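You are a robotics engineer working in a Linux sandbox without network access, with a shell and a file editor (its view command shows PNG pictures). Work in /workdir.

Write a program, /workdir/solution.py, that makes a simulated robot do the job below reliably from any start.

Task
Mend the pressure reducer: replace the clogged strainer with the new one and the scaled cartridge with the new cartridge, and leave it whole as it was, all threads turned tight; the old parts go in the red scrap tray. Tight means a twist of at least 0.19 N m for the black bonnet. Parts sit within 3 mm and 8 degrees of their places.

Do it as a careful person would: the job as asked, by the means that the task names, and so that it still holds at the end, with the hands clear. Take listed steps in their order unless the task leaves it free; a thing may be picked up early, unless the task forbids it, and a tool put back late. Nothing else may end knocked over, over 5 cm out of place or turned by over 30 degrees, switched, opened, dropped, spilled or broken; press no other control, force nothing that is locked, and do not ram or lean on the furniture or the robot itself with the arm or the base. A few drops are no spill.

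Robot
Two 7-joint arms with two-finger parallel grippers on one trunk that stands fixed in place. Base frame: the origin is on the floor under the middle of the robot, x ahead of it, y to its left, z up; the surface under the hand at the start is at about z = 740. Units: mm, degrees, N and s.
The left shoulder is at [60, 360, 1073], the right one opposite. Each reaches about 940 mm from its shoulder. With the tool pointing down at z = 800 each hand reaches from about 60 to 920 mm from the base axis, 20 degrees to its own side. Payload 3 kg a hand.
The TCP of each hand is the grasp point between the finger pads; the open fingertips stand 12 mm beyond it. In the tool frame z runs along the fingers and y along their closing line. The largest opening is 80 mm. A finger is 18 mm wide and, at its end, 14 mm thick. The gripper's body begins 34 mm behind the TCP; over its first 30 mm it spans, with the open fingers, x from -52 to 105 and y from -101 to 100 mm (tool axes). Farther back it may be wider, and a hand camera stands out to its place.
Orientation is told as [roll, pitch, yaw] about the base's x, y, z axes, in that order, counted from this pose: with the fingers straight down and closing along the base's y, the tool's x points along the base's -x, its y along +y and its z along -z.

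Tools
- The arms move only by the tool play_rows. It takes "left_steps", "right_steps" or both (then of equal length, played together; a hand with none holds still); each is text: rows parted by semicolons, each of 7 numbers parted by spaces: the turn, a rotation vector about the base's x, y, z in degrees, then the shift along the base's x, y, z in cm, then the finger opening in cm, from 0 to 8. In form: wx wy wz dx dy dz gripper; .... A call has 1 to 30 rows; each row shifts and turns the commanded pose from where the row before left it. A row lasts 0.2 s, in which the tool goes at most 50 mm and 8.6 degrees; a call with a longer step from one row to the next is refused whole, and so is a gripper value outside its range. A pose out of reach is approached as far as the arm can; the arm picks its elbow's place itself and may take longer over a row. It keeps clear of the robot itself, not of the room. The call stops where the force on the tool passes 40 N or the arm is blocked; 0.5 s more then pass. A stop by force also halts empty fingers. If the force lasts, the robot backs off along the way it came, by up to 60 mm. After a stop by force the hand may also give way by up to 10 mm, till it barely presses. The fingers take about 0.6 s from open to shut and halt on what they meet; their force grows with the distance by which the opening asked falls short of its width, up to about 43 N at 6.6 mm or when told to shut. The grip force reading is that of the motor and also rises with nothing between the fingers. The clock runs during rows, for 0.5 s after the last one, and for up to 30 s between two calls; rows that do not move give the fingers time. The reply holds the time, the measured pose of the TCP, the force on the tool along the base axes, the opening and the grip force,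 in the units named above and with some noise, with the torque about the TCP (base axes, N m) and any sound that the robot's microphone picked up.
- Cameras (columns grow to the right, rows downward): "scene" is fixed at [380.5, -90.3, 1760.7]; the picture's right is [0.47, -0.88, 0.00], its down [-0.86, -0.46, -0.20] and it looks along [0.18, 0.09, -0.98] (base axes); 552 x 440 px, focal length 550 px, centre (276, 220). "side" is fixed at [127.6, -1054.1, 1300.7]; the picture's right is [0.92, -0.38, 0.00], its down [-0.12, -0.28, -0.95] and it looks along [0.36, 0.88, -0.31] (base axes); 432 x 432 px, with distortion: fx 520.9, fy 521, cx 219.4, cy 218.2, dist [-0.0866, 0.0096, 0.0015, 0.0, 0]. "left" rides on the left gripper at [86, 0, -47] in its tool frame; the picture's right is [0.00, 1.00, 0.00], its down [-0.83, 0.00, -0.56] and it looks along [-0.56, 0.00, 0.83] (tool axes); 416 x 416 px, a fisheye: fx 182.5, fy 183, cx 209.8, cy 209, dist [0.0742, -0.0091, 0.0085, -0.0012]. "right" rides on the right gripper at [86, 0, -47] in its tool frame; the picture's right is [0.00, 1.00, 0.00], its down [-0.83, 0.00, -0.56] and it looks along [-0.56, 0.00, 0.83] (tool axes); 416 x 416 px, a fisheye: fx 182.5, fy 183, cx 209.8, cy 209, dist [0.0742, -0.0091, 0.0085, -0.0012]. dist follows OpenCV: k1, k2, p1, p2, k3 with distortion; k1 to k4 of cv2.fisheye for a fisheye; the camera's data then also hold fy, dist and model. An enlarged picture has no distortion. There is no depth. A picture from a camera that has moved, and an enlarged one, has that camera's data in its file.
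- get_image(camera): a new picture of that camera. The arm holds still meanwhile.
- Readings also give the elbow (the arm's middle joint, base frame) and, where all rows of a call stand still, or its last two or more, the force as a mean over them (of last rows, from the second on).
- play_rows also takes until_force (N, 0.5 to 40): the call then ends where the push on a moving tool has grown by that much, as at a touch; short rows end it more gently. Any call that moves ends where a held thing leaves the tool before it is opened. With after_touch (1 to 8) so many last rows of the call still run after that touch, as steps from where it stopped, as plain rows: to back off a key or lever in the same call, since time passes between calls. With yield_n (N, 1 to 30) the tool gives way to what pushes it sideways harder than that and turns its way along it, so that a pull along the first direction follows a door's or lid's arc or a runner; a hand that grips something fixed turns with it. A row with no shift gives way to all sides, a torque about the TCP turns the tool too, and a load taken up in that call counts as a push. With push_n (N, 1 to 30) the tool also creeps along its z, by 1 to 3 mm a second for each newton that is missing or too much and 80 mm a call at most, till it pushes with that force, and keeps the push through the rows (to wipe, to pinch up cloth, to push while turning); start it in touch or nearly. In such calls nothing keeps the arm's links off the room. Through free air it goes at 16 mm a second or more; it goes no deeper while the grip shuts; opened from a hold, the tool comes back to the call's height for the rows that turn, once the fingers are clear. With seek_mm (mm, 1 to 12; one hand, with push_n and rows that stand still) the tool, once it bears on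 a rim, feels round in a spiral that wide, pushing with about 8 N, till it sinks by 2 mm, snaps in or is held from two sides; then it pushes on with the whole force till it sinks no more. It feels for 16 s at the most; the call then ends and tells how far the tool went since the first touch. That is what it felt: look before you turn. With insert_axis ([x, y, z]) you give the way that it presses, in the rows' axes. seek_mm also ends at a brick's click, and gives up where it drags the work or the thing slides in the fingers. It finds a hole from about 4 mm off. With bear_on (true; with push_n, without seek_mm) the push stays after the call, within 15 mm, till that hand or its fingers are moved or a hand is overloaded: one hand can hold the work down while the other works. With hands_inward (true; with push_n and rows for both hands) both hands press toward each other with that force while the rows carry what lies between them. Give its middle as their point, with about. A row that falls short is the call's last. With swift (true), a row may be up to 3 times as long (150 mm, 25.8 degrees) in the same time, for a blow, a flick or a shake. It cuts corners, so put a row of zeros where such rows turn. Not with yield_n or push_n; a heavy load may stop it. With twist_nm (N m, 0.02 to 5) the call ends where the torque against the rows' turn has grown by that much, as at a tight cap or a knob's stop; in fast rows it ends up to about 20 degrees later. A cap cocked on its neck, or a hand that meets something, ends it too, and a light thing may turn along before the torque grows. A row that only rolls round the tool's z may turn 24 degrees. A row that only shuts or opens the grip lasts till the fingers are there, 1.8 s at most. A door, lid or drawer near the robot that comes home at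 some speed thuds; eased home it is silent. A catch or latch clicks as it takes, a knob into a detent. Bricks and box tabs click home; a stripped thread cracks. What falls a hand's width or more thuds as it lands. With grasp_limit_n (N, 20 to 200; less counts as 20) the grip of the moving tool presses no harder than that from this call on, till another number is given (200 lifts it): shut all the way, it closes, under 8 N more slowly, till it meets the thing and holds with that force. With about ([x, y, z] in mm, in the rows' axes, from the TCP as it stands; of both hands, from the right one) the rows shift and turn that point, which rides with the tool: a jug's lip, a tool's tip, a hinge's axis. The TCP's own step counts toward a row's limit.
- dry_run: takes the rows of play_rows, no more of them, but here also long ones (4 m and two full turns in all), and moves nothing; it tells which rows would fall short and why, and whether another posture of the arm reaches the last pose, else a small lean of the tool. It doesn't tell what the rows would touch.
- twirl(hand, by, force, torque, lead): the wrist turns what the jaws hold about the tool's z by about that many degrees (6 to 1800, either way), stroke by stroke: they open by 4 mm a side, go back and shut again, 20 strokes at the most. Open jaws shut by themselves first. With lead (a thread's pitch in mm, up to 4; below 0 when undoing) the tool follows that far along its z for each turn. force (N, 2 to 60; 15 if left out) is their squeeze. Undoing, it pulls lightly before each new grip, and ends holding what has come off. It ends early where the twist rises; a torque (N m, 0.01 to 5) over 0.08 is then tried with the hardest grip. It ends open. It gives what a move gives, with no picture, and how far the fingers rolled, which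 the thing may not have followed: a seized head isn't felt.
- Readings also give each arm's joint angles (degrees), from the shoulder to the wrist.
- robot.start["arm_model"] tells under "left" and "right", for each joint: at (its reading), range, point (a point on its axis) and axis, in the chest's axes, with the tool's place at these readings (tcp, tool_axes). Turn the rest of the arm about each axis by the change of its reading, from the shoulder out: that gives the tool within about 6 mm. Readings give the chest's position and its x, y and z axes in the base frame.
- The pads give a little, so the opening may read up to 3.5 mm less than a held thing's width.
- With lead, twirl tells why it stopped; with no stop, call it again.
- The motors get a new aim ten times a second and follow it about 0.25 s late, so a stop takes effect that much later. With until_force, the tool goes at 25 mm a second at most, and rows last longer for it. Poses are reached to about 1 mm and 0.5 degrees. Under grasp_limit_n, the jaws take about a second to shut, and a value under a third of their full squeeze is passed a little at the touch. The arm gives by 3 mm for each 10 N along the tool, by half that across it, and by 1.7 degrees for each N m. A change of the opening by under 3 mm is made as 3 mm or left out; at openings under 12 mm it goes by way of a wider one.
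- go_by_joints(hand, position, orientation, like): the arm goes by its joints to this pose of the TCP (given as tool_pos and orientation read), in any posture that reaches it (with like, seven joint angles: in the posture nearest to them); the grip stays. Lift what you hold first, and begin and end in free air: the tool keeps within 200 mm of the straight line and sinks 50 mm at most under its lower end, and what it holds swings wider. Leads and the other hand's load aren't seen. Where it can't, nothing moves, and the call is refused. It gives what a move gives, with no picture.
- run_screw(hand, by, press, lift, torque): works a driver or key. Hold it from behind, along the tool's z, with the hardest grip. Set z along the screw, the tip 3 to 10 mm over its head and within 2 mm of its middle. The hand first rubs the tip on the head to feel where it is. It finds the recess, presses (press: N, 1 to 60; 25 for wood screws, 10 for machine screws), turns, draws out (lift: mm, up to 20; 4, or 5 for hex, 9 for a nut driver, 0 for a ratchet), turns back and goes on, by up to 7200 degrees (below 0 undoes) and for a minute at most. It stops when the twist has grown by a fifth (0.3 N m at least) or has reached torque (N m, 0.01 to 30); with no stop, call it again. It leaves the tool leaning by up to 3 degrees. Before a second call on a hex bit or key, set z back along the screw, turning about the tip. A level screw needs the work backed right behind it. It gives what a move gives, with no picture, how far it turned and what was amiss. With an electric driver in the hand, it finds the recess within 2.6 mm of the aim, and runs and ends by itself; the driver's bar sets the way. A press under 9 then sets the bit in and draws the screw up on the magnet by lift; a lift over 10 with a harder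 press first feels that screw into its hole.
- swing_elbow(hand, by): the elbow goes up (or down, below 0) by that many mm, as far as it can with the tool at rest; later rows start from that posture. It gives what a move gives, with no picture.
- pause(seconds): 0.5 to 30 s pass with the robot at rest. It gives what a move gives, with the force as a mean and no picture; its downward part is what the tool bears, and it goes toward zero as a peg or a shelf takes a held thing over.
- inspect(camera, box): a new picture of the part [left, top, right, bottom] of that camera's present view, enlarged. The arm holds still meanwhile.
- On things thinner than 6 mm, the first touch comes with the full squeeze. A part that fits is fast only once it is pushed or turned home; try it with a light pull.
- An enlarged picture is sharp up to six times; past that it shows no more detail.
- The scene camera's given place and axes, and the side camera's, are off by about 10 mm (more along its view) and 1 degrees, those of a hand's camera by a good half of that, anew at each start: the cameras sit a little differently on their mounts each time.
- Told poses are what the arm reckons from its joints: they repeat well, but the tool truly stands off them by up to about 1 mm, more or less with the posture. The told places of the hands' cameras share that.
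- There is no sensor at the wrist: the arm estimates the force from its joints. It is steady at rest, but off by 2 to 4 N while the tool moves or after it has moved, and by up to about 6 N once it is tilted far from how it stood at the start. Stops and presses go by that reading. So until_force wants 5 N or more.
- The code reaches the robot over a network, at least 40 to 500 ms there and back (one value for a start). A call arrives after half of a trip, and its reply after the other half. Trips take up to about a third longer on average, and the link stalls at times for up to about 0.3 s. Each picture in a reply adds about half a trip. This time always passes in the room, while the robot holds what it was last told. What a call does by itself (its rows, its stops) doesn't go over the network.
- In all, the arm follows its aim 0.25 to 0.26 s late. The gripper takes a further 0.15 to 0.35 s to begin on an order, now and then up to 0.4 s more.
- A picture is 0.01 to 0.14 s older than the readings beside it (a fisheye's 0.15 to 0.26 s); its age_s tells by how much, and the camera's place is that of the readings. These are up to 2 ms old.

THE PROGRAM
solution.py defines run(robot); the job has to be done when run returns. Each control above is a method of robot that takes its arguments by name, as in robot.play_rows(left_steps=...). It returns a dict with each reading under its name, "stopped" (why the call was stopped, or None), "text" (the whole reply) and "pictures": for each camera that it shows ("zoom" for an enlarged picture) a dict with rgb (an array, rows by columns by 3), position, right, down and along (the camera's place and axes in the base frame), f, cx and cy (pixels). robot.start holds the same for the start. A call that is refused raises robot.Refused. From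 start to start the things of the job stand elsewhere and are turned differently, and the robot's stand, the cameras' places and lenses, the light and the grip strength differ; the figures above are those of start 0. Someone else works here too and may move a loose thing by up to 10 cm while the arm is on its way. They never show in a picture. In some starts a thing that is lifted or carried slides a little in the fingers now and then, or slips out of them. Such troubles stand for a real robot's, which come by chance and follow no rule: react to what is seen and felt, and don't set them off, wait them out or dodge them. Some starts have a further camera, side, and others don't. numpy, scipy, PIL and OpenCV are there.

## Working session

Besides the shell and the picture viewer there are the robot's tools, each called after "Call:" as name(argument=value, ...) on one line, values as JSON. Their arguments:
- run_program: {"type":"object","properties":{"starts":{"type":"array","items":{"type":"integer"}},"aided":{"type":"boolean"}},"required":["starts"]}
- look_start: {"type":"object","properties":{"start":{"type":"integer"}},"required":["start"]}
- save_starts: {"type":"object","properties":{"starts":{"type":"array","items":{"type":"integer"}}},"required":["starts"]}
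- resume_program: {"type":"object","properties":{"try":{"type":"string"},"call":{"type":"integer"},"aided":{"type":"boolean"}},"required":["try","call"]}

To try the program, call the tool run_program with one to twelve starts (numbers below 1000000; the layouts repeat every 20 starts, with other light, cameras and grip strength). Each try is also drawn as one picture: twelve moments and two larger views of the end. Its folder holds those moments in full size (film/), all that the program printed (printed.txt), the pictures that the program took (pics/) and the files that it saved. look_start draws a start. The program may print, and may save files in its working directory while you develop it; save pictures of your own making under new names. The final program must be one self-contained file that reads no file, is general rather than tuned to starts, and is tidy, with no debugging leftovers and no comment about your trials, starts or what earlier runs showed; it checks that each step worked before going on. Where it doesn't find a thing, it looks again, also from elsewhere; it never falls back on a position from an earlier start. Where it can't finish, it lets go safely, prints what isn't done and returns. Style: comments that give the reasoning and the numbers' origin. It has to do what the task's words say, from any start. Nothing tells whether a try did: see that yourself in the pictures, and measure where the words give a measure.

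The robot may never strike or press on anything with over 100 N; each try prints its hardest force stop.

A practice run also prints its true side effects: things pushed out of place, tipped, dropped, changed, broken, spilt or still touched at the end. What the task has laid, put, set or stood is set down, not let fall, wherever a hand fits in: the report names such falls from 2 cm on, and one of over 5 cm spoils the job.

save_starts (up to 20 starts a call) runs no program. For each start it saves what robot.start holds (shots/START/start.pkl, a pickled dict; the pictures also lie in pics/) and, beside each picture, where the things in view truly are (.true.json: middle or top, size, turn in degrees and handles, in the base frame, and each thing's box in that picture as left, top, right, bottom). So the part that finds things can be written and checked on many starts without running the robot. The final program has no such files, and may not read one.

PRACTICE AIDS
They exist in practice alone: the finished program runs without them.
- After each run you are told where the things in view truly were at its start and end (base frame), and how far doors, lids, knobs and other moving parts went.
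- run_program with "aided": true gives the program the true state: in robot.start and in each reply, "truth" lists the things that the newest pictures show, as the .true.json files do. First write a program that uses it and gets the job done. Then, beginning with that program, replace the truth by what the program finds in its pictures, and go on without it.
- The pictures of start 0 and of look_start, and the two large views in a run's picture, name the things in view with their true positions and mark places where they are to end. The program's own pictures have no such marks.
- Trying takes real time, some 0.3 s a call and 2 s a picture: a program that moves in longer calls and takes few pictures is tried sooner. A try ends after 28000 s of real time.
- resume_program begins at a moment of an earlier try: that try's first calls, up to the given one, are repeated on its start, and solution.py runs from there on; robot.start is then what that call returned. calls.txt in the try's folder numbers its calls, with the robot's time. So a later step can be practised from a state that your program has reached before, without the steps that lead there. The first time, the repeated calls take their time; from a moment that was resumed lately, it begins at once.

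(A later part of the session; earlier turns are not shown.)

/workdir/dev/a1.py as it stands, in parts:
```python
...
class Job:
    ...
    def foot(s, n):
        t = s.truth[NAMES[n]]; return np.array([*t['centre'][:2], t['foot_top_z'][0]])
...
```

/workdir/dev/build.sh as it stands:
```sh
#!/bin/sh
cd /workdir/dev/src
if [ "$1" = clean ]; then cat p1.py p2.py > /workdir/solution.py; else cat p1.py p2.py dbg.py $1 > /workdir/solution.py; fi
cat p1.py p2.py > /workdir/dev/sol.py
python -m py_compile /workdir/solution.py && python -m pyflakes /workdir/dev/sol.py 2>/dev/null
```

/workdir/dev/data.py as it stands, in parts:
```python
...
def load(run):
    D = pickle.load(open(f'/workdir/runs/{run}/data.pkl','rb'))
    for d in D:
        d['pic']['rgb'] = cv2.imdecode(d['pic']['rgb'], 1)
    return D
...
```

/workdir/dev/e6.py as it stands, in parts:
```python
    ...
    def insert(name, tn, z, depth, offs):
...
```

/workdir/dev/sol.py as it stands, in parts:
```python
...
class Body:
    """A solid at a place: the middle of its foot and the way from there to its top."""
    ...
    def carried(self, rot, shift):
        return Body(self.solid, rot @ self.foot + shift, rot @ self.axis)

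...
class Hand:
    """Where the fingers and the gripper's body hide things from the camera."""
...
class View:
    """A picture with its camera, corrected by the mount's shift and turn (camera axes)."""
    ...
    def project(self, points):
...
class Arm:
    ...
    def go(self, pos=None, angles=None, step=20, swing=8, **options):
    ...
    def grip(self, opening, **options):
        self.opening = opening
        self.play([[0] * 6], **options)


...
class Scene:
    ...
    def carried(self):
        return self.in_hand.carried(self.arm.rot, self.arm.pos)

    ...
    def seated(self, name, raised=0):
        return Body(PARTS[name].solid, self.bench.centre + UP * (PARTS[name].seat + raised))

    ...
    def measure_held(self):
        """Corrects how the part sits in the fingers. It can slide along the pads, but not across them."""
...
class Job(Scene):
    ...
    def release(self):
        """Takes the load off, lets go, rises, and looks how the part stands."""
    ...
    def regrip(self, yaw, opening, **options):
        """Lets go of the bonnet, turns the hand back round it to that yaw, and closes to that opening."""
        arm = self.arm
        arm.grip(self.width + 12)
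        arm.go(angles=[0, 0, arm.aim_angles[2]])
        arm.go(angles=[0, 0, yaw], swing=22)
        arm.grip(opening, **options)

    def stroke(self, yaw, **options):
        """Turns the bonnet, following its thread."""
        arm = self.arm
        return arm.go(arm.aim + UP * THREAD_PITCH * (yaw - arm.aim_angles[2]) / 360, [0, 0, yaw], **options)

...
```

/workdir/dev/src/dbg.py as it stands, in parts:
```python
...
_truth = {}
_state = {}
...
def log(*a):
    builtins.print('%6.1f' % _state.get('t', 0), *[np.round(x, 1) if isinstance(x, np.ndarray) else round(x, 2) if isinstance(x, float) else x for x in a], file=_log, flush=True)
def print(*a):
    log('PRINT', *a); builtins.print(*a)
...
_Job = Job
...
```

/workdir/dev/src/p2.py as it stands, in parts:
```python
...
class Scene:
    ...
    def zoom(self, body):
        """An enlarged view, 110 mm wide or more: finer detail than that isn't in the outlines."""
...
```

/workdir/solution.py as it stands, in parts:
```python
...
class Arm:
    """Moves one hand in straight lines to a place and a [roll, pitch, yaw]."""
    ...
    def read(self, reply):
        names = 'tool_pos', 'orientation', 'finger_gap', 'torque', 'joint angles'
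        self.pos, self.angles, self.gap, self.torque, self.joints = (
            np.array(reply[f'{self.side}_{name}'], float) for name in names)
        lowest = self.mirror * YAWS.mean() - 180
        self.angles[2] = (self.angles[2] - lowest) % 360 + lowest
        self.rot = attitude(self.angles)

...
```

```bash
cd /workdir && tail -72 runs/038_start1251/calls.txt | awk '{printf "%s:%s:%s  ", $1,$2,$4}'; echo; echo; grep -B22 -A14 pause runs/038_start1255/calls.txt | awk '{printf "%s:%s:%s  ", $1,$2,$4}'; ls runs/038_start1255/film; ls runs/038_start1251/pics | tail -12
```

```text
362:595.5:play_rows  363:599.2:play_rows  364:601.1:play_rows  365:602.4:play_rows  366:603.5:play_rows  367:605.4:play_rows  368:607.1:play_rows  369:613.0:play_rows  370:614.3:play_rows  371:615.4:play_rows  372:618.2:play_rows  373:619.9:play_rows  374:624.1:play_rows  375:625.2:play_rows  376:626.3:play_rows  377:628.2:play_rows  378:629.1:play_rows  379:630.4:play_rows  380:631.9:play_rows  381:633.2:play_rows  382:634.5:play_rows  383:635.8:play_rows  384:637.1:play_rows  385:638.4:play_rows  386:639.7:play_rows  387:641.0:play_rows  388:642.3:play_rows  389:643.5:play_rows  390:645.4:play_rows  391:646.9:play_rows  392:650.8:play_rows  393:652.0:play_rows  394:653.1:play_rows  395:655.9:play_rows  396:657.4:play_rows  397:661.3:play_rows  398:662.4:play_rows  399:663.5:play_rows  400:666.2:play_rows  401:667.7:play_rows  402:673.2:play_rows  403:674.5:play_rows  404:675.6:play_rows  405:678.3:play_rows  406:680.0:play_rows  407:682.2:play_rows  408:683.3:play_rows  409:684.4:play_rows  410:685.5:play_rows  411:686.4:play_rows  412:687.7:play_rows  413:689.4:play_rows  414:690.7:play_rows  415:692.0:play_rows  416:693.3:play_rows  417:694.6:play_rows  418:695.9:play_rows  419:697.2:play_rows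  420:698.5:play_rows  421:698.7:inspect  422:700.3:play_rows  423:701.6:play_rows  424:703.1:play_rows  425:703.3:inspect  426:704.0:dry_run  427:706.5:play_rows  428:709.7:play_rows  429:709.9:inspect  430:712.6:dry_run  431:713.9:play_rows  432:714.1:inspect  433:718.8:play_rows  

332:492.9:play_rows  333:492.9:inspect  334:494.1:play_rows  335:495.2:play_rows  336:496.6:play_rows  337:496.6:inspect  338:496.9:dry_run  339:498.6:play_rows  340:501.1:play_rows  341:501.1:get_image  342:501.2:inspect  343:502.6:play_rows  344:506.1:play_rows  345:508.0:play_rows  346:508.1:dry_run  347:511.4:play_rows  348:514.2:play_rows  349:514.2:inspect  350:514.6:inspect  351:516.1:play_rows  352:522.7:play_rows  353:528.4:play_rows  354:530.9:pause  355:532.1:play_rows  356:533.6:play_rows  357:533.7:get_image  358:534.8:inspect  359:537.6:dry_run  360:538.6:play_rows  361:541.7:play_rows  362:541.8:inspect  363:544.6:dry_run  364:545.6:play_rows  365:545.6:get_image  366:545.7:inspect  367:547.1:play_rows  368:550.6:play_rows  00_0s.png
01_24s.png
02_62s.png
03_85s.png
04_109s.png
05_159s.png
06_205s.png
07_284s.png
08_353s.png
09_438s.png
10_603s.png
11_659s.png
407_right.json
407_right.png
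408_zoom.json
408_zoom.png
471_zoom.json
471_zoom.png
475_zoom.json
475_zoom.png
480_zoom.json
480_zoom.png
483_zoom.json
483_zoom.png
```

View /workdir/runs/038_start1255/film.png

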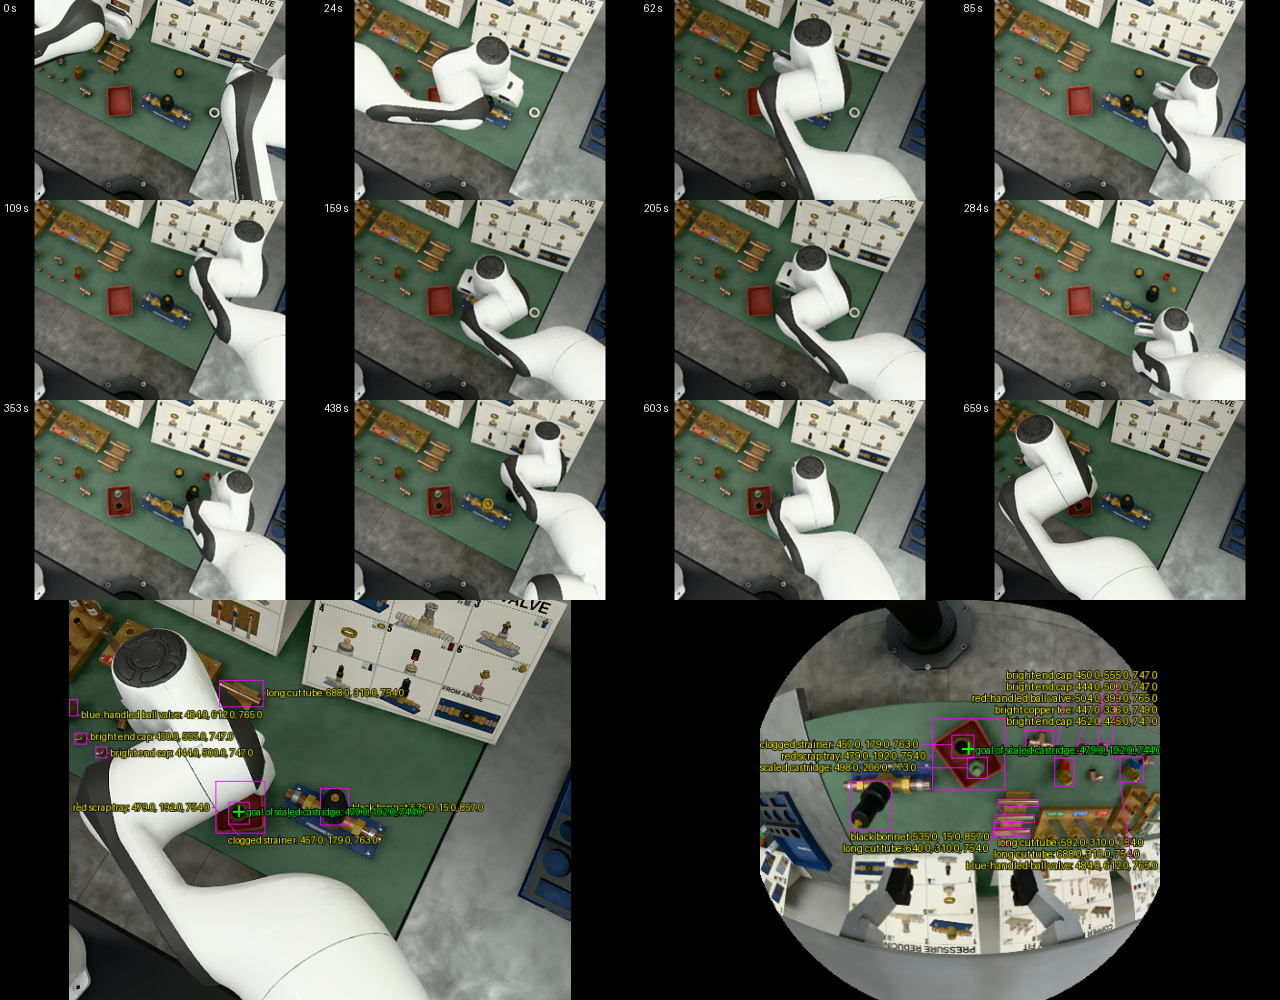

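```bash
cd /workdir && cat dev/clean_036.py > solution.py && cat >> solution.py <<'E'


def run(robot):
    arm = Arm(robot, 'right')
    s = robot.start
    def bonnet():
        r = robot.get_image(camera='right')
        return [(t['centre'], t['yaw'], t['tilt']) for t in r['truth'] if t['name'] == 'black bonnet']
    print('at', arm.pos, arm.angles, arm.gap, s['right_wrist_force'], s['right_torque'], bonnet())
    print(s['text'].split('chest axes')[1][60:])
    if s['time'] < 530 and not s['stopped']:
        arm.opening = 0
        for k in range(40):
            if arm.pos[2] < 886: break
            r = robot.play_rows(right_steps='0 0 0 0 0 -%.2f 0; 0 0 0 0 0 0 0' % (0.8 if arm.pos[2] > 903 else 0.1)); arm.read(r)
            print(arm.pos, r['right_wrist_force'], r['right_torque'], bonnet(), r['stopped'])
            if r['stopped']: break
E
```

```text
(no output)
```

Call:
resume_program(try="038_start1255", call=353, aided=true)

```text
start 1255: the program ran to its end; ended at 528 s after 1 calls; force stops 1, the hardest at 40 N; side effects: pv bonnet is still touched; picture: runs/039_start1255/film.png
truly, at the start (base frame, mm): new strainer middle [602.0, -153.0, 759.0], turned 46.0 degrees; new cartridge middle [686.0, 37.0, 769.0], turned -31.0 degrees; black bonnet middle [535.0, 15.0, 857.0], turned -90.0 degrees; scrap top [479.0, 192.0, 744.0], turned -57.0 degrees; long cut tube middle [592.0, 310.0, 754.0], turned 0.0 degrees; long cut tube middle [640.0, 310.0, 754.0], turned 0.0 degrees; red scrap tray middle [479.0, 192.0, 754.0], turned -57.0 degrees; long cut tube middle [688.0, 310.0, 754.0], turned 0.0 degrees; red-handled ball valve middle [504.0, 399.0, 765.0], turned -84.0 degrees; bright copper tee middle [447.0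, 336.0, 749.0], turned 175.0 degrees; bright end cap middle [452.0, 445.0, 747.0], turned 90.0 degrees
truly, at the end (base frame, mm): new strainer middle [535.0, 15.0, 803.0], turned 46.0 degrees; new cartridge middle [535.0, 15.0, 818.0], turned -31.0 degrees; black bonnet middle [535.0, 15.0, 864.0], turned -85.0 degrees; clogged strainer middle [457.0, 179.0, 763.0], turned -91.0 degrees; scaled cartridge middle [498.0, 206.0, 773.0], turned -90.0 degrees; scrap top [479.0, 192.0, 744.0], turned -57.0 degrees; red scrap tray middle [479.0, 192.0, 754.0], turned -57.0 degrees; long cut tube middle [592.0, 310.0, 754.0], turned 0.0 degrees; long cut tube middle [640.0, 310.0, 754.0], turned 0.0 degrees; pressure reducer leaflet middle [895.0, 15.0, 873.0], turned -82.0 degrees; long cut tube middle [688.0, 310.0, 754.0], turned 0.0 degrees; bright copper tee middle [447.0, 336.0, 749.0], turned 175.0 degrees; bright end cap middle [444.0, 500.0, 747.0], turned 90.0 degrees; red-handled ball valve middle [504.0, 399.0, 765.0], turned -84.0 degrees; bright end cap middle [452.0, 445.0, 747.0], turned 90.0 degrees; bright end cap middle [450.0, 555.0, 747.0], turned 90.0 degrees
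at [535.1  15.3 886.8] [ 0.1 -0.1 95.1] 35.0 [-0.4, 2.3, -0.8] [0.0, 0.08, -0.15] [([535.0, 15.0, 864.0], -85.0, 0)]
so far: 1, the hardest at 40 N
stopped in row 26 (right hand): the force on the tool passed its limit at 40 N (the readings are from after the stop); the commanded pose is now the measured one
```

Call:
resume_program(try="038_start1255", call=352, aided=true)

```text
start 1255: the program ran to its end; ended at 557 s after 67 calls; force stops 1, the hardest at 40 N; side effects: pv bonnet is still touched; picture: runs/040_start1255/film.png
truly, at the start (base frame, mm): new strainer middle [602.0, -153.0, 759.0], turned 46.0 degrees; new cartridge middle [686.0, 37.0, 769.0], turned -31.0 degrees; black bonnet middle [535.0, 15.0, 857.0], turned -90.0 degrees; scrap top [479.0, 192.0, 744.0], turned -57.0 degrees; long cut tube middle [592.0, 310.0, 754.0], turned 0.0 degrees; long cut tube middle [640.0, 310.0, 754.0], turned 0.0 degrees; red scrap tray middle [479.0, 192.0, 754.0], turned -57.0 degrees; long cut tube middle [688.0, 310.0, 754.0], turned 0.0 degrees; red-handled ball valve middle [504.0, 399.0, 765.0], turned -84.0 degrees; bright copper tee middle [447.0, 336.0, 749.0], turned 175.0 degrees; bright end cap middle [452.0, 445.0, 747.0], turned 90.0 degrees
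truly, at the end (base frame, mm): new strainer middle [535.0, 15.0, 803.0], turned 46.0 degrees; new cartridge middle [535.0, 15.0, 818.0], turned -31.0 degrees; black bonnet middle [535.0, 15.0, 864.0], turned -85.0 degrees; clogged strainer middle [457.0, 179.0, 763.0], turned -91.0 degrees; scaled cartridge middle [498.0, 206.0, 773.0], turned -90.0 degrees; scrap top [479.0, 192.0, 744.0], turned -57.0 degrees; red scrap tray middle [479.0, 192.0, 754.0], turned -57.0 degrees; long cut tube middle [592.0, 310.0, 754.0], turned 0.0 degrees; long cut tube middle [640.0, 310.0, 754.0], turned 0.0 degrees; pressure reducer leaflet middle [895.0, 15.0, 873.0], turned -82.0 degrees; long cut tube middle [688.0, 310.0, 754.0], turned 0.0 degrees; bright copper tee middle [447.0, 336.0, 749.0], turned 175.0 degrees; bright end cap middle [444.0, 500.0, 747.0], turned 90.0 degrees; red-handled ball valve middle [504.0, 399.0, 765.0], turned -84.0 degrees; bright end cap middle [452.0, 445.0, 747.0], turned 90.0 degrees; bright end cap middle [450.0, 555.0, 747.0], turned 90.0 degrees
e
[534.7  14.9 892.3] [0.1, 1.7, -0.7] [-0.07, 0.13, -0.04] [([535.0, 15.0, 870.0], -85.0, 1)] None
[534.9  14.9 891.5] [0.0, 1.9, -0.3] [-0.12, 0.09, 0.0] [([535.0, 15.0, 869.0], -85.0, 1)] None
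[534.9  14.7 890.2] [0.1, 1.9, -0.1] [-0.13, 0.11, 0.03] [([535.0, 15.0, 868.0], -85.0, 1)] None
[534.8  14.8 889.2] [0.2, 1.6, 0.2] [-0.07, 0.12, 0.08] [([535.0, 15.0, 867.0], -85.0, 1)] None
[534.8  14.8 889.1] [0.1, 1.5, 0.2] [-0.07, 0.11, 0.08] [([535.0, 15.0, 867.0], -85.0, 1)] None
[534.7  14.7 887.8] [0.4, 1.5, 0.0] [-0.03, 0.14, 0.06] [([535.0, 15.0, 865.0], -85.0, 1)] None
[535.   15.2 886.3] [1.4, 2.9, 0.4] [-0.05, 0.08, 0.03] [([535.0, 15.0, 864.0], -85.0, 0)] None
[535.   15.2 886.3] [0.2, 1.4, 3.1] [-0.04, 0.09, 0.04] [([535.0, 15.0, 864.0], -85.0, 0)] None
[535.   15.2 886.3] [-0.6, 0.8, 5.6] [-0.06, 0.11, 0.04] [([535.0, 15.0, 864.0], -85.0, 0)] None
[535.   15.2 886.3] [-1.3, 0.2, 7.6] [-0.08, 0.13, 0.04] [([535.0, 15.0, 864.0], -85.0, 0)] None
[535.   15.3 886.3] [-1.8, -0.2, 9.6] [-0.1, 0.16, 0.03] [([535.0, 15.0, 864.0], -85.0, 0)] None
[535.   15.3 886.3] [-2.6, -0.9, 11.8] [-0.09, 0.18, 0.04] [([535.0, 15.0, 864.0], -85.0, 0)] None
[535.   15.3 886.3] [-3.2, -1.6, 13.9] [-0.08, 0.2, 0.04] [([535.0, 15.0, 864.0], -85.0, 0)] None
[535.   15.3 886.3] [-3.9, -2.4, 16.0] [-0.1, 0.22, 0.04] [([535.0, 15.0, 864.0], -85.0, 0)] None
[535.   15.3 886.3] [-4.4, -2.7, 18.4] [-0.13, 0.25, 0.04] [([535.0, 15.0, 864.0], -85.0, 0)] None
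[535.   15.3 886.3] [-5.0, -3.4, 20.4] [-0.12, 0.26, 0.03] [([535.0, 15.0, 864.0], -85.0, 0)] None
[535.   15.3 886.3] [-5.6, -3.9, 22.5] [-0.14, 0.3, 0.05] [([535.0, 15.0, 864.0], -85.0, 0)] None
[535.   15.3 886.3] [-6.3, -4.5, 24.7] [-0.16, 0.32, 0.05] [([535.0, 15.0, 864.0], -85.0, 0)] None
[535.   15.3 886.3] [-6.9, -5.1, 26.7] [-0.15, 0.34, 0.04] [([535.0, 15.0, 864.0], -85.0, 0)] None
[535.   15.3 886.3] [-7.5, -5.7, 28.9] [-0.19, 0.35, 0.08] [([535.0, 15.0, 864.0], -85.0, 0)] None
[535.   15.3 886.3] [-8.1, -6.3, 31.2] [-0.15, 0.37, 0.05] [([535.0, 15.0, 864.0], -85.0, 0)] None
[535.   15.3 886.3] [-8.5, -6.7, 33.0] [-0.21, 0.4, 0.07] [([535.0, 15.0, 864.0], -85.0, 0)] None
[535.   15.3 886.3] [-9.6, -7.8, 35.6] [-0.15, 0.41, 0.0] [([535.0, 15.0, 864.0], -85.0, 0)] None
[535.   15.3 886.3] [-2.9, -0.6, 2.6] [0.02, 0.06, 0.02] [([535.0, 15.0, 864.0], -85.0, 0)] stopped in row 2 (right hand): the force on the tool passed its limit at 40 N (the readings are from after the stop); the commanded pose is now the measured one
```

```bash
cd /workdir && cp dev/clean_036.py solution.py && python - <<'E'
import cv2, numpy as np, glob
ims=[]
for s in (1251,1250,1253,1256):
    fs=sorted(glob.glob(f'runs/038_start{s}/pics/*zoom.png'))
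    im=cv2.imread(fs[-4]); im=cv2.resize(im,(400,400)); cv2.putText(im,str(s),(5,15),0,0.5,(0,255,255),1); ims.append(im)
cv2.imwrite('dev/mb.png',np.hstack(ims))
E
grep -n "def tighten" -A32 dev/src/p2.py
```

```text
918:    def tighten(self):
919-        """Turns the bonnet home, in half turns: the thread takes seven, and as many again are allowed.
920-
921-        Under a squeeze of 28 N the pads slip at 0.6 N m and so spare the thread. It counts as tight
922-        once it is seen to sit on its shoulder and bears 0.25 N m, a third more than the task asks.
923-        """
924-        arm = self.arm
925-        for _ in range(14):
926-            self.regrip(140, 0, grasp_limit_n=28)
927-            if self.stroke(-40, swing=12, twist_nm=0.3):
928-                # The twist is reckoned from the joints, so it is compared with that of the open hand.
929-                self.regrip(96, self.width + 12)
930-                arm.go(angles=[0, 0, 90], swing=3)
931-                idle = arm.torque[2]
932-                arm.grip(0)
933-                twists = []
934-                for yaw in range(84, 47, -6):
935-                    arm.go(angles=[0, 0, yaw], swing=3)
936-                    twists.append(arm.torque[2] - idle)
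937-                twist = sorted(twists)[-3]   # it sags each time the pads slip, so three readings have to reach it
938-                if twist > 0.25 and self.measure_held().foot[2] < self.seated('bonnet', 1.5).foot[2]:
939-                    print(f'The bonnet bears a twist of {twist:.2f} N m.')
940-                    self.tight = True
941-                    self.release()
942-                    return
943-        raise GiveUp('the bonnet does not turn tight')
944-
945-    # The whole
946-
947-    def is_done(self, verb, name):
948-        """Whether the part was last seen as that step leaves it."""
949-        body = self.things.get(name)
950-        if body is None:
```

View /workdir/dev/mb.png

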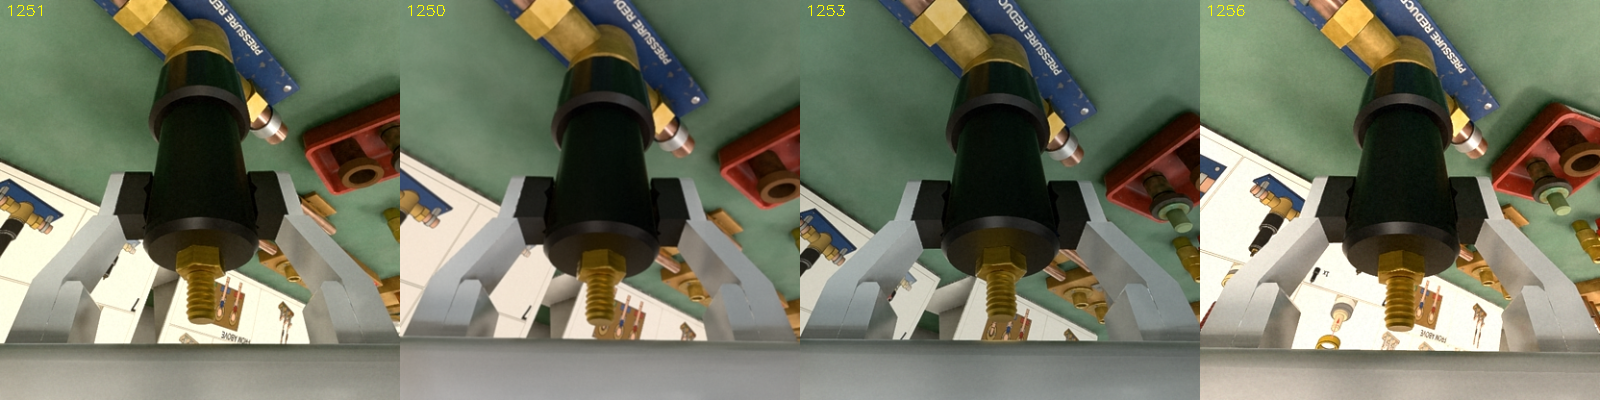

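```bash
cd /workdir/dev && cat > src/x5.py <<'E'


def _proof(self, label):
    arm = self.arm
    self.regrip(96, self.width + 12)
    arm.go(angles=[0, 0, 90], swing=3.01)
    idle = arm.torque[2]
    _state['tag'] = 'A ' + label
    self.zoom(self.carried()); y0 = _truth['black bonnet']['yaw']
    arm.grip(0)
    twists = []
    for yaw in range(84, 59, -6):
        arm.go(angles=[0, 0, yaw], swing=3.01)
        twists.append(round(float(arm.torque[2] - idle), 2))
    self.regrip(96, self.width + 12)
    arm.go(angles=[0, 0, 90], swing=3.01)
    _state['tag'] = 'B ' + label
    self.zoom(self.carried())
    log('PROOF', label, y0, _truth['black bonnet']['yaw'], twists)
    _state['tag'] = 'tighten'
def _tighten(self):
    arm, last = self.arm, None
    for k in range(10):
        self.regrip(140, 0, grasp_limit_n=28)
        z = self.measure_held().foot[2] - self.seated('bonnet').foot[2]
        t = _truth['black bonnet']
        log('STROKE', k, 'z', float(z), 'sank', float((last or z) - z), 'true', t['centre'][2], t['yaw'])
        last = z
        self.stroke(-40, swing=12)
        if k in (2, 4): _proof(self, 'k%d' % k)
    _proof(self, 'end1'); _proof(self, 'end2')
    self.tight = True
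    self.release()
_Job.tighten = _tighten
E
./build.sh x5.py
```

```text
(no output)
```

Call:
run_program(starts=[1251,1241,1248,1250,1246,1255], aided=true)

```text
start 1251: the program ran to its end; ended at 851 s after 522 calls; force stops 0; side effects: none; picture: runs/041_start1251/film.png
truly, at the start (base frame, mm): new strainer middle [693.0, 26.0, 759.0], turned -14.0 degrees; new cartridge middle [679.0, -174.0, 769.0], turned 154.0 degrees; black bonnet middle [535.0, -85.0, 857.0], turned -90.0 degrees; scrap top [481.0, 118.0, 744.0], turned -98.0 degrees; long cut tube middle [592.0, 210.0, 754.0], turned 0.0 degrees; long cut tube middle [640.0, 210.0, 754.0], turned 0.0 degrees; red-handled ball valve middle [504.0, 299.0, 765.0], turned -84.0 degrees; long cut tube middle [688.0, 210.0, 754.0], turned 0.0 degrees; bright copper tee middle [447.0, 236.0, 749.0], turned 175.0 degrees; red scrap tray middle [481.0, 118.0, 754.0], turned -98.0 degrees; bright end cap middle [452.0, 345.0, 747.0], turned 90.0 degrees; bright copper elbow middle [518.0, 406.0, 749.0], turned 155.0 degrees; bright end cap middle [444.0, 400.0, 747.0], turned 90.0 degrees; bright end cap middle [450.0, 455.0, 747.0], turned 90.0 degrees; riser leaflet middle [899.0, 400.0, 873.0], turned -90.0 degrees; blue-handled ball valve middle [484.0, 512.0, 765.0], turned -98.0 degrees
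truly, at the end (base frame, mm): new strainer middle [535.0, -84.0, 803.0], turned -13.0 degrees; new cartridge middle [536.0, -84.0, 818.0], turned 154.0 degrees; black bonnet middle [535.0, -85.0, 857.0], turned 94.0 degrees; clogged strainer middle [507.0, 115.0, 763.0], turned -90.0 degrees; scaled cartridge middle [457.0, 124.0, 773.0], turned -90.0 degrees; scrap top [481.0, 118.0, 744.0], turned -98.0 degrees; red scrap tray middle [481.0, 118.0, 754.0], turned -98.0 degrees; long cut tube middle [592.0, 210.0, 754.0], turned 0.0 degrees; bright copper tee middle [447.0, 236.0, 749.0], turned 175.0 degrees; long cut tube middle [640.0, 210.0, 754.0], turned 0.0 degrees; red-handled ball valve middle [504.0, 299.0, 765.0], turned -84.0 degrees; long cut tube middle [688.0, 210.0, 754.0], turned 0.0 degrees; bright end cap middle [452.0, 345.0, 747.0], turned 90.0 degrees; blue-handled ball valve middle [484.0, 512.0, 765.0], turned -98.0 degrees; bright end cap middle [450.0, 455.0, 747.0], turned 90.0 degrees; bright copper elbow middle [518.0, 406.0, 749.0], turned 155.0 degrees
Trouble: the new strainer may have been moved
Done.

start 1241: the program ran to its end; ended at 861 s after 514 calls; force stops 0; side effects: none; picture: runs/041_start1241/film.png
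truly, at the start (base frame, mm): new strainer middle [481.0, -183.0, 759.0], turned 10.0 degrees; new cartridge middle [585.0, -136.0, 769.0], turned -48.0 degrees; black bonnet middle [485.0, -35.0, 857.0], turned -90.0 degrees; scrap top [421.0, 160.0, 744.0], turned -109.0 degrees; long cut tube middle [542.0, 260.0, 754.0], turned 0.0 degrees; long cut tube middle [590.0, 260.0, 754.0], turned 0.0 degrees
truly, at the end (base frame, mm): new strainer middle [486.0, -34.0, 803.0], turned 9.0 degrees; new cartridge middle [486.0, -34.0, 818.0], turned -48.0 degrees; black bonnet middle [485.0, -35.0, 857.0], turned 93.0 degrees; clogged strainer middle [444.0, 153.0, 763.0], turned -90.0 degrees; scaled cartridge middle [399.0, 168.0, 773.0], turned -120.0 degrees; scrap top [421.0, 160.0, 744.0], turned -109.0 degrees; red scrap tray middle [421.0, 160.0, 754.0], turned -109.0 degrees; long cut tube middle [542.0, 260.0, 754.0], turned 0.0 degrees; bright copper tee middle [397.0, 286.0, 749.0], turned 175.0 degrees; long cut tube middle [590.0, 260.0, 754.0], turned 0.0 degrees; red-handled ball valve middle [454.0, 349.0, 765.0], turned -84.0 degrees; long cut tube middle [638.0, 260.0, 754.0], turned 0.0 degrees; bright end cap middle [402.0, 395.0, 747.0], turned 90.0 degrees; blue-handled ball valve middle [434.0, 562.0, 765.0], turned -98.0 degrees; bright end cap middle [400.0, 505.0, 747.0], turned 90.0 degrees; bright end cap middle [394.0, 450.0, 747.0], turned 90.0 degrees
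Done.

start 1248: the program ran to its end; ended at 959 s after 523 calls; force stops 0; side effects: none; picture: runs/041_start1248/film.png
truly, at the start (base frame, mm): new strainer middle [425.0, -87.0, 759.0], turned -178.0 degrees; new cartridge middle [549.0, -234.0, 769.0], turned 153.0 degrees; black bonnet middle [535.0, -85.0, 857.0], turned -90.0 degrees; scrap top [491.0, 93.0, 744.0], turned -86.0 degrees; long cut tube middle [592.0, 210.0, 754.0], turned 0.0 degrees; red-handled ball valve middle [504.0, 299.0, 765.0], turned -84.0 degrees; long cut tube middle [640.0, 210.0, 754.0], turned 0.0 degrees; long cut tube middle [688.0, 210.0, 754.0], turned 0.0 degrees; bright copper tee middle [447.0, 236.0, 749.0], turned 175.0 degrees; red scrap tray middle [491.0, 93.0, 754.0], turned -86.0 degrees; bright end cap middle [452.0, 345.0, 747.0], turned 90.0 degrees; bright copper elbow middle [517.0, 406.0, 749.0], turned 155.0 degrees; bright end cap middle [444.0, 400.0, 747.0], turned 90.0 degrees; bright end cap middle [450.0, 455.0, 747.0], turned 90.0 degrees
truly, at the end (base frame, mm): new strainer middle [535.0, -85.0, 803.0], turned -178.0 degrees; new cartridge middle [536.0, -85.0, 818.0], turned 153.0 degrees; black bonnet middle [535.0, -85.0, 857.0], turned -72.0 degrees; clogged strainer middle [516.0, 95.0, 763.0], turned -89.0 degrees; scaled cartridge middle [467.0, 93.0, 773.0], turned -105.0 degrees; scrap top [491.0, 93.0, 744.0], turned -86.0 degrees; red scrap tray middle [491.0, 93.0, 754.0], turned -86.0 degrees; long cut tube middle [592.0, 210.0, 754.0], turned 0.0 degrees; bright copper tee middle [447.0, 236.0, 749.0], turned 175.0 degrees; long cut tube middle [640.0, 210.0, 754.0], turned 0.0 degrees;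 red-handled ball valve middle [504.0, 299.0, 765.0], turned -84.0 degrees; long cut tube middle [688.0, 210.0, 754.0], turned 0.0 degrees; bright end cap middle [452.0, 345.0, 747.0], turned 90.0 degrees; blue-handled ball valve middle [484.0, 512.0, 765.0], turned -98.0 degrees; pressure reducer leaflet middle [809.0, -82.0, 873.0], turned -107.0 degrees; bright end cap middle [450.0, 455.0, 747.0], turned 90.0 degrees
Done.

start 1250: the program ran to its end; ended at 755 s after 510 calls; force stops 0; side effects: none; picture: runs/041_start1250/film.png
truly, at the start (base frame, mm): new strainer middle [660.0, -15.0, 759.0], turned 33.0 degrees; new cartridge middle [672.0, 65.0, 769.0], turned -63.0 degrees; black bonnet middle [535.0, 15.0, 857.0], turned -90.0 degrees; scrap top [469.0, 217.0, 744.0], turned -86.0 degrees; long cut tube middle [640.0, 310.0, 754.0], turned 0.0 degrees; long cut tube middle [592.0, 310.0, 754.0], turned 0.0 degrees; long cut tube middle [688.0, 310.0, 754.0], turned 0.0 degrees; red-handled ball valve middle [504.0, 399.0, 765.0], turned -84.0 degrees; red scrap tray middle [469.0, 217.0, 754.0], turned -86.0 degrees; bright copper tee middle [447.0, 336.0, 749.0], turned 175.0 degrees; bright end cap middle [452.0, 445.0, 747.0], turned 90.0 degrees; pressure reducer leaflet middle [870.0, 3.0, 873.0], turned -91.0 degrees
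truly, at the end (base frame, mm): new strainer middle [535.0, 15.0, 803.0], turned 31.0 degrees; new cartridge middle [535.0, 15.0, 818.0], turned -65.0 degrees; black bonnet middle [535.0, 15.0, 857.0], turned 93.0 degrees; clogged strainer middle [493.0, 218.0, 763.0], turned -90.0 degrees; scaled cartridge middle [447.0, 218.0, 773.0], turned -90.0 degrees; scrap top [469.0, 217.0, 744.0], turned -86.0 degrees; red scrap tray middle [469.0, 217.0, 754.0], turned -86.0 degrees; long cut tube middle [592.0, 310.0, 754.0], turned 0.0 degrees; bright copper tee middle [447.0, 336.0, 749.0], turned 175.0 degrees; red-handled ball valve middle [504.0, 399.0, 765.0], turned -84.0 degrees; long cut tube middle [640.0, 310.0, 754.0], turned 0.0 degrees; long cut tube middle [688.0, 310.0, 754.0], turned 0.0 degrees; bright end cap middle [452.0, 445.0, 747.0], turned 90.0 degrees; bright end cap middle [444.0, 500.0, 747.0], turned 90.0 degrees; bright copper elbow middle [517.0, 506.0, 749.0], turned 155.0 degrees; bright end cap middle [450.0, 555.0, 747.0], turned 90.0 degrees
Done.

start 1246: the program ran to its end; ended at 828 s after 545 calls; force stops 0; side effects: none; picture: runs/041_start1246/film.png
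truly, at the start (base frame, mm): new strainer middle [457.0, -44.0, 759.0], turned 60.0 degrees; new cartridge middle [646.0, -158.0, 769.0], turned -4.0 degrees; black bonnet middle [585.0, 15.0, 857.0], turned -90.0 degrees; scrap top [534.0, 195.0, 744.0], turned -101.0 degrees; red scrap tray middle [534.0, 195.0, 754.0], turned -101.0 degrees; long cut tube middle [642.0, 310.0, 754.0], turned 0.0 degrees; bright copper tee middle [497.0, 336.0, 749.0], turned 175.0 degrees
truly, at the end (base frame, mm): new strainer middle [584.0, 15.0, 803.0], turned 60.0 degrees; new cartridge middle [584.0, 16.0, 818.0], turned -4.0 degrees; black bonnet middle [585.0, 15.0, 857.0], turned 63.0 degrees; clogged strainer middle [560.0, 191.0, 763.0], turned -90.0 degrees; scaled cartridge middle [514.0, 198.0, 773.0], turned -90.0 degrees; scrap top [534.0, 195.0, 744.0], turned -101.0 degrees; red scrap tray middle [534.0, 195.0, 754.0], turned -101.0 degrees; long cut tube middle [642.0, 310.0, 754.0], turned 0.0 degrees; bright copper tee middle [497.0, 336.0, 749.0], turned 175.0 degrees; long cut tube middle [690.0, 310.0, 754.0], turned 0.0 degrees; red-handled ball valve middle [554.0, 399.0, 765.0], turned -84.0 degrees; long cut tube middle [738.0, 310.0, 754.0], turned 0.0 degrees; bright end cap middle [502.0, 445.0, 747.0], turned 90.0 degrees; bright end cap middle [494.0, 500.0, 747.0], turned 90.0 degrees; bright end cap middle [500.0, 555.0, 747.0], turned 90.0 degrees; pressure reducer leaflet middle [863.0, -13.0, 873.0], turned -89.0 degrees
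Trouble: the spring plate may have been moved
Done.

start 1255: the program ran to its end; ended at 743 s after 509 calls; force stops 0; side effects: none; picture: runs/041_start1255/film.png
truly, at the start (base frame, mm): new strainer middle [602.0, -153.0, 759.0], turned 46.0 degrees; new cartridge middle [686.0, 37.0, 769.0], turned -31.0 degrees; black bonnet middle [535.0, 15.0, 857.0], turned -90.0 degrees; scrap top [479.0, 192.0, 744.0], turned -57.0 degrees; long cut tube middle [592.0, 310.0, 754.0], turned 0.0 degrees; long cut tube middle [640.0, 310.0, 754.0], turned 0.0 degrees; red scrap tray middle [479.0, 192.0, 754.0], turned -57.0 degrees; long cut tube middle [688.0, 310.0, 754.0], turned 0.0 degrees; red-handled ball valve middle [504.0, 399.0, 765.0], turned -84.0 degrees; bright copper tee middle [447.0, 336.0, 749.0], turned 175.0 degrees; bright end cap middle [452.0, 445.0, 747.0], turned 90.0 degrees
truly, at the end (base frame, mm): new strainer middle [534.0, 15.0, 803.0], turned 46.0 degrees; new cartridge middle [534.0, 15.0, 818.0], turned -31.0 degrees; black bonnet middle [535.0, 15.0, 857.0], turned 93.0 degrees; clogged strainer middle [458.0, 178.0, 763.0], turned -91.0 degrees; scaled cartridge middle [499.0, 206.0, 773.0], turned -90.0 degrees; scrap top [479.0, 192.0, 744.0], turned -57.0 degrees; red scrap tray middle [479.0, 192.0, 754.0], turned -57.0 degrees; bright copper tee middle [447.0, 336.0, 749.0], turned 175.0 degrees; long cut tube middle [592.0, 310.0, 754.0], turned 0.0 degrees; red-handled ball valve middle [504.0, 399.0, 765.0], turned -84.0 degrees; long cut tube middle [640.0, 310.0, 754.0], turned 0.0 degrees; long cut tube middle [688.0, 310.0, 754.0], turned 0.0 degrees; bright end cap middle [452.0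, 445.0, 747.0], turned 90.0 degrees; bright end cap middle [444.0, 500.0, 747.0], turned 90.0 degrees; bright end cap middle [450.0, 555.0, 747.0], turned 90.0 degrees; blue-handled ball valve middle [484.0, 612.0, 765.0], turned -98.0 degrees
Done.
```

```bash
cd /workdir && cp dev/clean_036.py solution.py; for d in runs/041_*; do echo $d; grep STROKE $d/log.txt | awk '{printf "%s/%s/%s  ", $5,$7,$10}'; echo; grep PROOF $d/log.txt; done; cat > dev/ab.py <<'E'
import pickle, glob, sys, cv2, numpy as np
sys.path.insert(0,'/workdir/dev')
import sol as S
rows=[]
for d in sorted(glob.glob('/workdir/runs/041_*')):
    data=pickle.load(open(d+'/data.pkl','rb'))
    sel=[e for e in data if e['tag'][:2] in('A ','B ')]
    row=[]
    for e in sel:
        p=dict(e['pic']); p['rgb']=cv2.imdecode(p['rgb'],1)
        v=S.View(p,e['mount'],S.Hand(e['pos'],e['rot'],e['gap']),e['mat'])
        b=S.Body(S.BONNET,*e['carried'])
        c=v.project(b.foot+b.axis*92).astype(int)
        row.append(cv2.resize(p['rgb'][c[1]-45:c[1]+45,c[0]-45:c[0]+45][...,::-1],(160,160)))
    rows.append(np.hstack(row))
cv2.imwrite('/workdir/dev/ab.png',np.vstack(rows))
E
python dev/ab.py
```

```text
runs/041_start1241
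7.05/0.0/-85.0  6.06/0.99/95.0  5.1/0.96/-85.0  4.0/1.09/64.0  2.92/1.08/-116.0  1.8/1.12/33.0  0.92/0.88/-147.0  0.21/0.71/93.0  0.13/0.09/93.0  0.04/0.09/93.0  
 687.5 PROOF k2 94.0 64.0 [0.0, 0.01, 0.1, 0.02, 0.13]
 732.6 PROOF k4 64.0 33.0 [0.32, 0.41, 0.03, 0.05, 0.12]
 817.3 PROOF end1 93.0 93.0 [0.41, 0.15, 0.3, 0.01, 0.49]
 839.5 PROOF end2 93.0 93.0 [0.43, 0.39, 0.32, -0.11, 0.52]
runs/041_start1246
6.83/0.0/-115.0  5.82/1.02/65.0  4.79/1.03/-115.0  3.59/1.2/34.0  2.44/1.15/-146.0  1.23/1.2/4.0  0.38/0.85/-177.0  -0.14/0.52/63.0  -0.17/0.03/63.0  -0.28/0.11/63.0  
 675.5 PROOF k2 64.0 34.0 [0.11, 0.04, 0.23, 0.22, 0.18]
 715.0 PROOF k4 34.0 4.0 [0.01, -0.14, 0.1, 0.01, -0.08]
 791.8 PROOF end1 63.0 63.0 [0.56, 0.38, 0.0, -0.03, 0.52]
 809.5 PROOF end2 63.0 63.0 [0.67, 0.41, 0.4, 0.22, 0.6]
runs/041_start1248
6.94/0.0/109.0  6.14/0.8/-71.0  4.85/1.28/109.0  3.66/1.19/-101.0  2.71/0.95/79.0  1.5/1.22/-131.0  0.55/0.95/49.0  -0.21/0.76/-72.0  0.01/-0.22/-72.0  -0.1/0.11/-72.0  
 771.1 PROOF k2 -71.0 -101.0 [-0.05, -0.11, 0.03, 0.01, 0.07]
 820.0 PROOF k4 -102.0 -131.0 [-0.05, -0.05, -0.05, -0.01, -0.06]
 911.1 PROOF end1 -72.0 -72.0 [0.14, 0.1, 0.43, 0.22, 0.17]
 935.7 PROOF end2 -72.0 -72.0 [0.04, 0.08, 0.47, 0.35, 0.27]
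runs/041_start1250
7.26/0.0/-86.0  6.41/0.86/94.0  5.09/1.31/-86.0  3.84/1.25/64.0  2.6/1.24/-116.0  1.82/0.78/33.0  0.96/0.87/-147.0  0.21/0.75/93.0  0.05/0.16/93.0  0.22/-0.16/93.0  
 605.0 PROOF k2 94.0 64.0 [0.01, -0.06, 0.05, -0.04, -0.01]
 644.5 PROOF k4 64.0 33.0 [-0.02, 0.09, 0.03, 0.03, 0.08]
 718.0 PROOF end1 93.0 93.0 [0.55, 0.43, 0.34, 0.29, 0.61]
 736.4 PROOF end2 93.0 93.0 [0.53, 0.42, 0.29, 0.11, 0.61]
runs/041_start1251
7.33/0.0/-86.0  6.21/1.11/94.0  5.17/1.04/-86.0  4.05/1.12/64.0  2.86/1.19/-116.0  1.81/1.05/33.0  0.98/0.83/-147.0  -0.09/1.07/94.0  0.24/-0.32/94.0  0.3/-0.06/94.0  
 690.6 PROOF k2 94.0 64.0 [-0.14, -0.1, 0.13, -0.12, -0.14]
 732.7 PROOF k4 64.0 33.0 [-0.16, -0.03, -0.13, -0.24, -0.29]
 810.2 PROOF end1 94.0 94.0 [0.77, 0.76, 0.65, 0.47, 0.83]
 830.0 PROOF end2 94.0 94.0 [0.54, 0.24, 0.32, 0.02, 0.66]
runs/041_start1255
7.24/0.0/-86.0  6.47/0.76/94.0  5.51/0.96/-87.0  4.17/1.34/63.0  3.25/0.93/-117.0  1.96/1.29/31.0  1.38/0.57/-149.0  0.61/0.77/93.0  0.52/0.1/93.0  0.45/0.07/93.0  
 598.3 PROOF k2 93.0 63.0 [-0.03, 0.2, 0.23, 0.03, 0.06]
 635.7 PROOF k4 62.0 31.0 [-0.22, -0.22, -0.07, -0.21, -0.14]
 706.4 PROOF end1 93.0 93.0 [0.49, 0.3, 0.21, 0.04, 0.58]
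 724.8 PROOF end2 93.0 93.0 [0.66, 0.58, 0.46, 0.25, 0.79]
```

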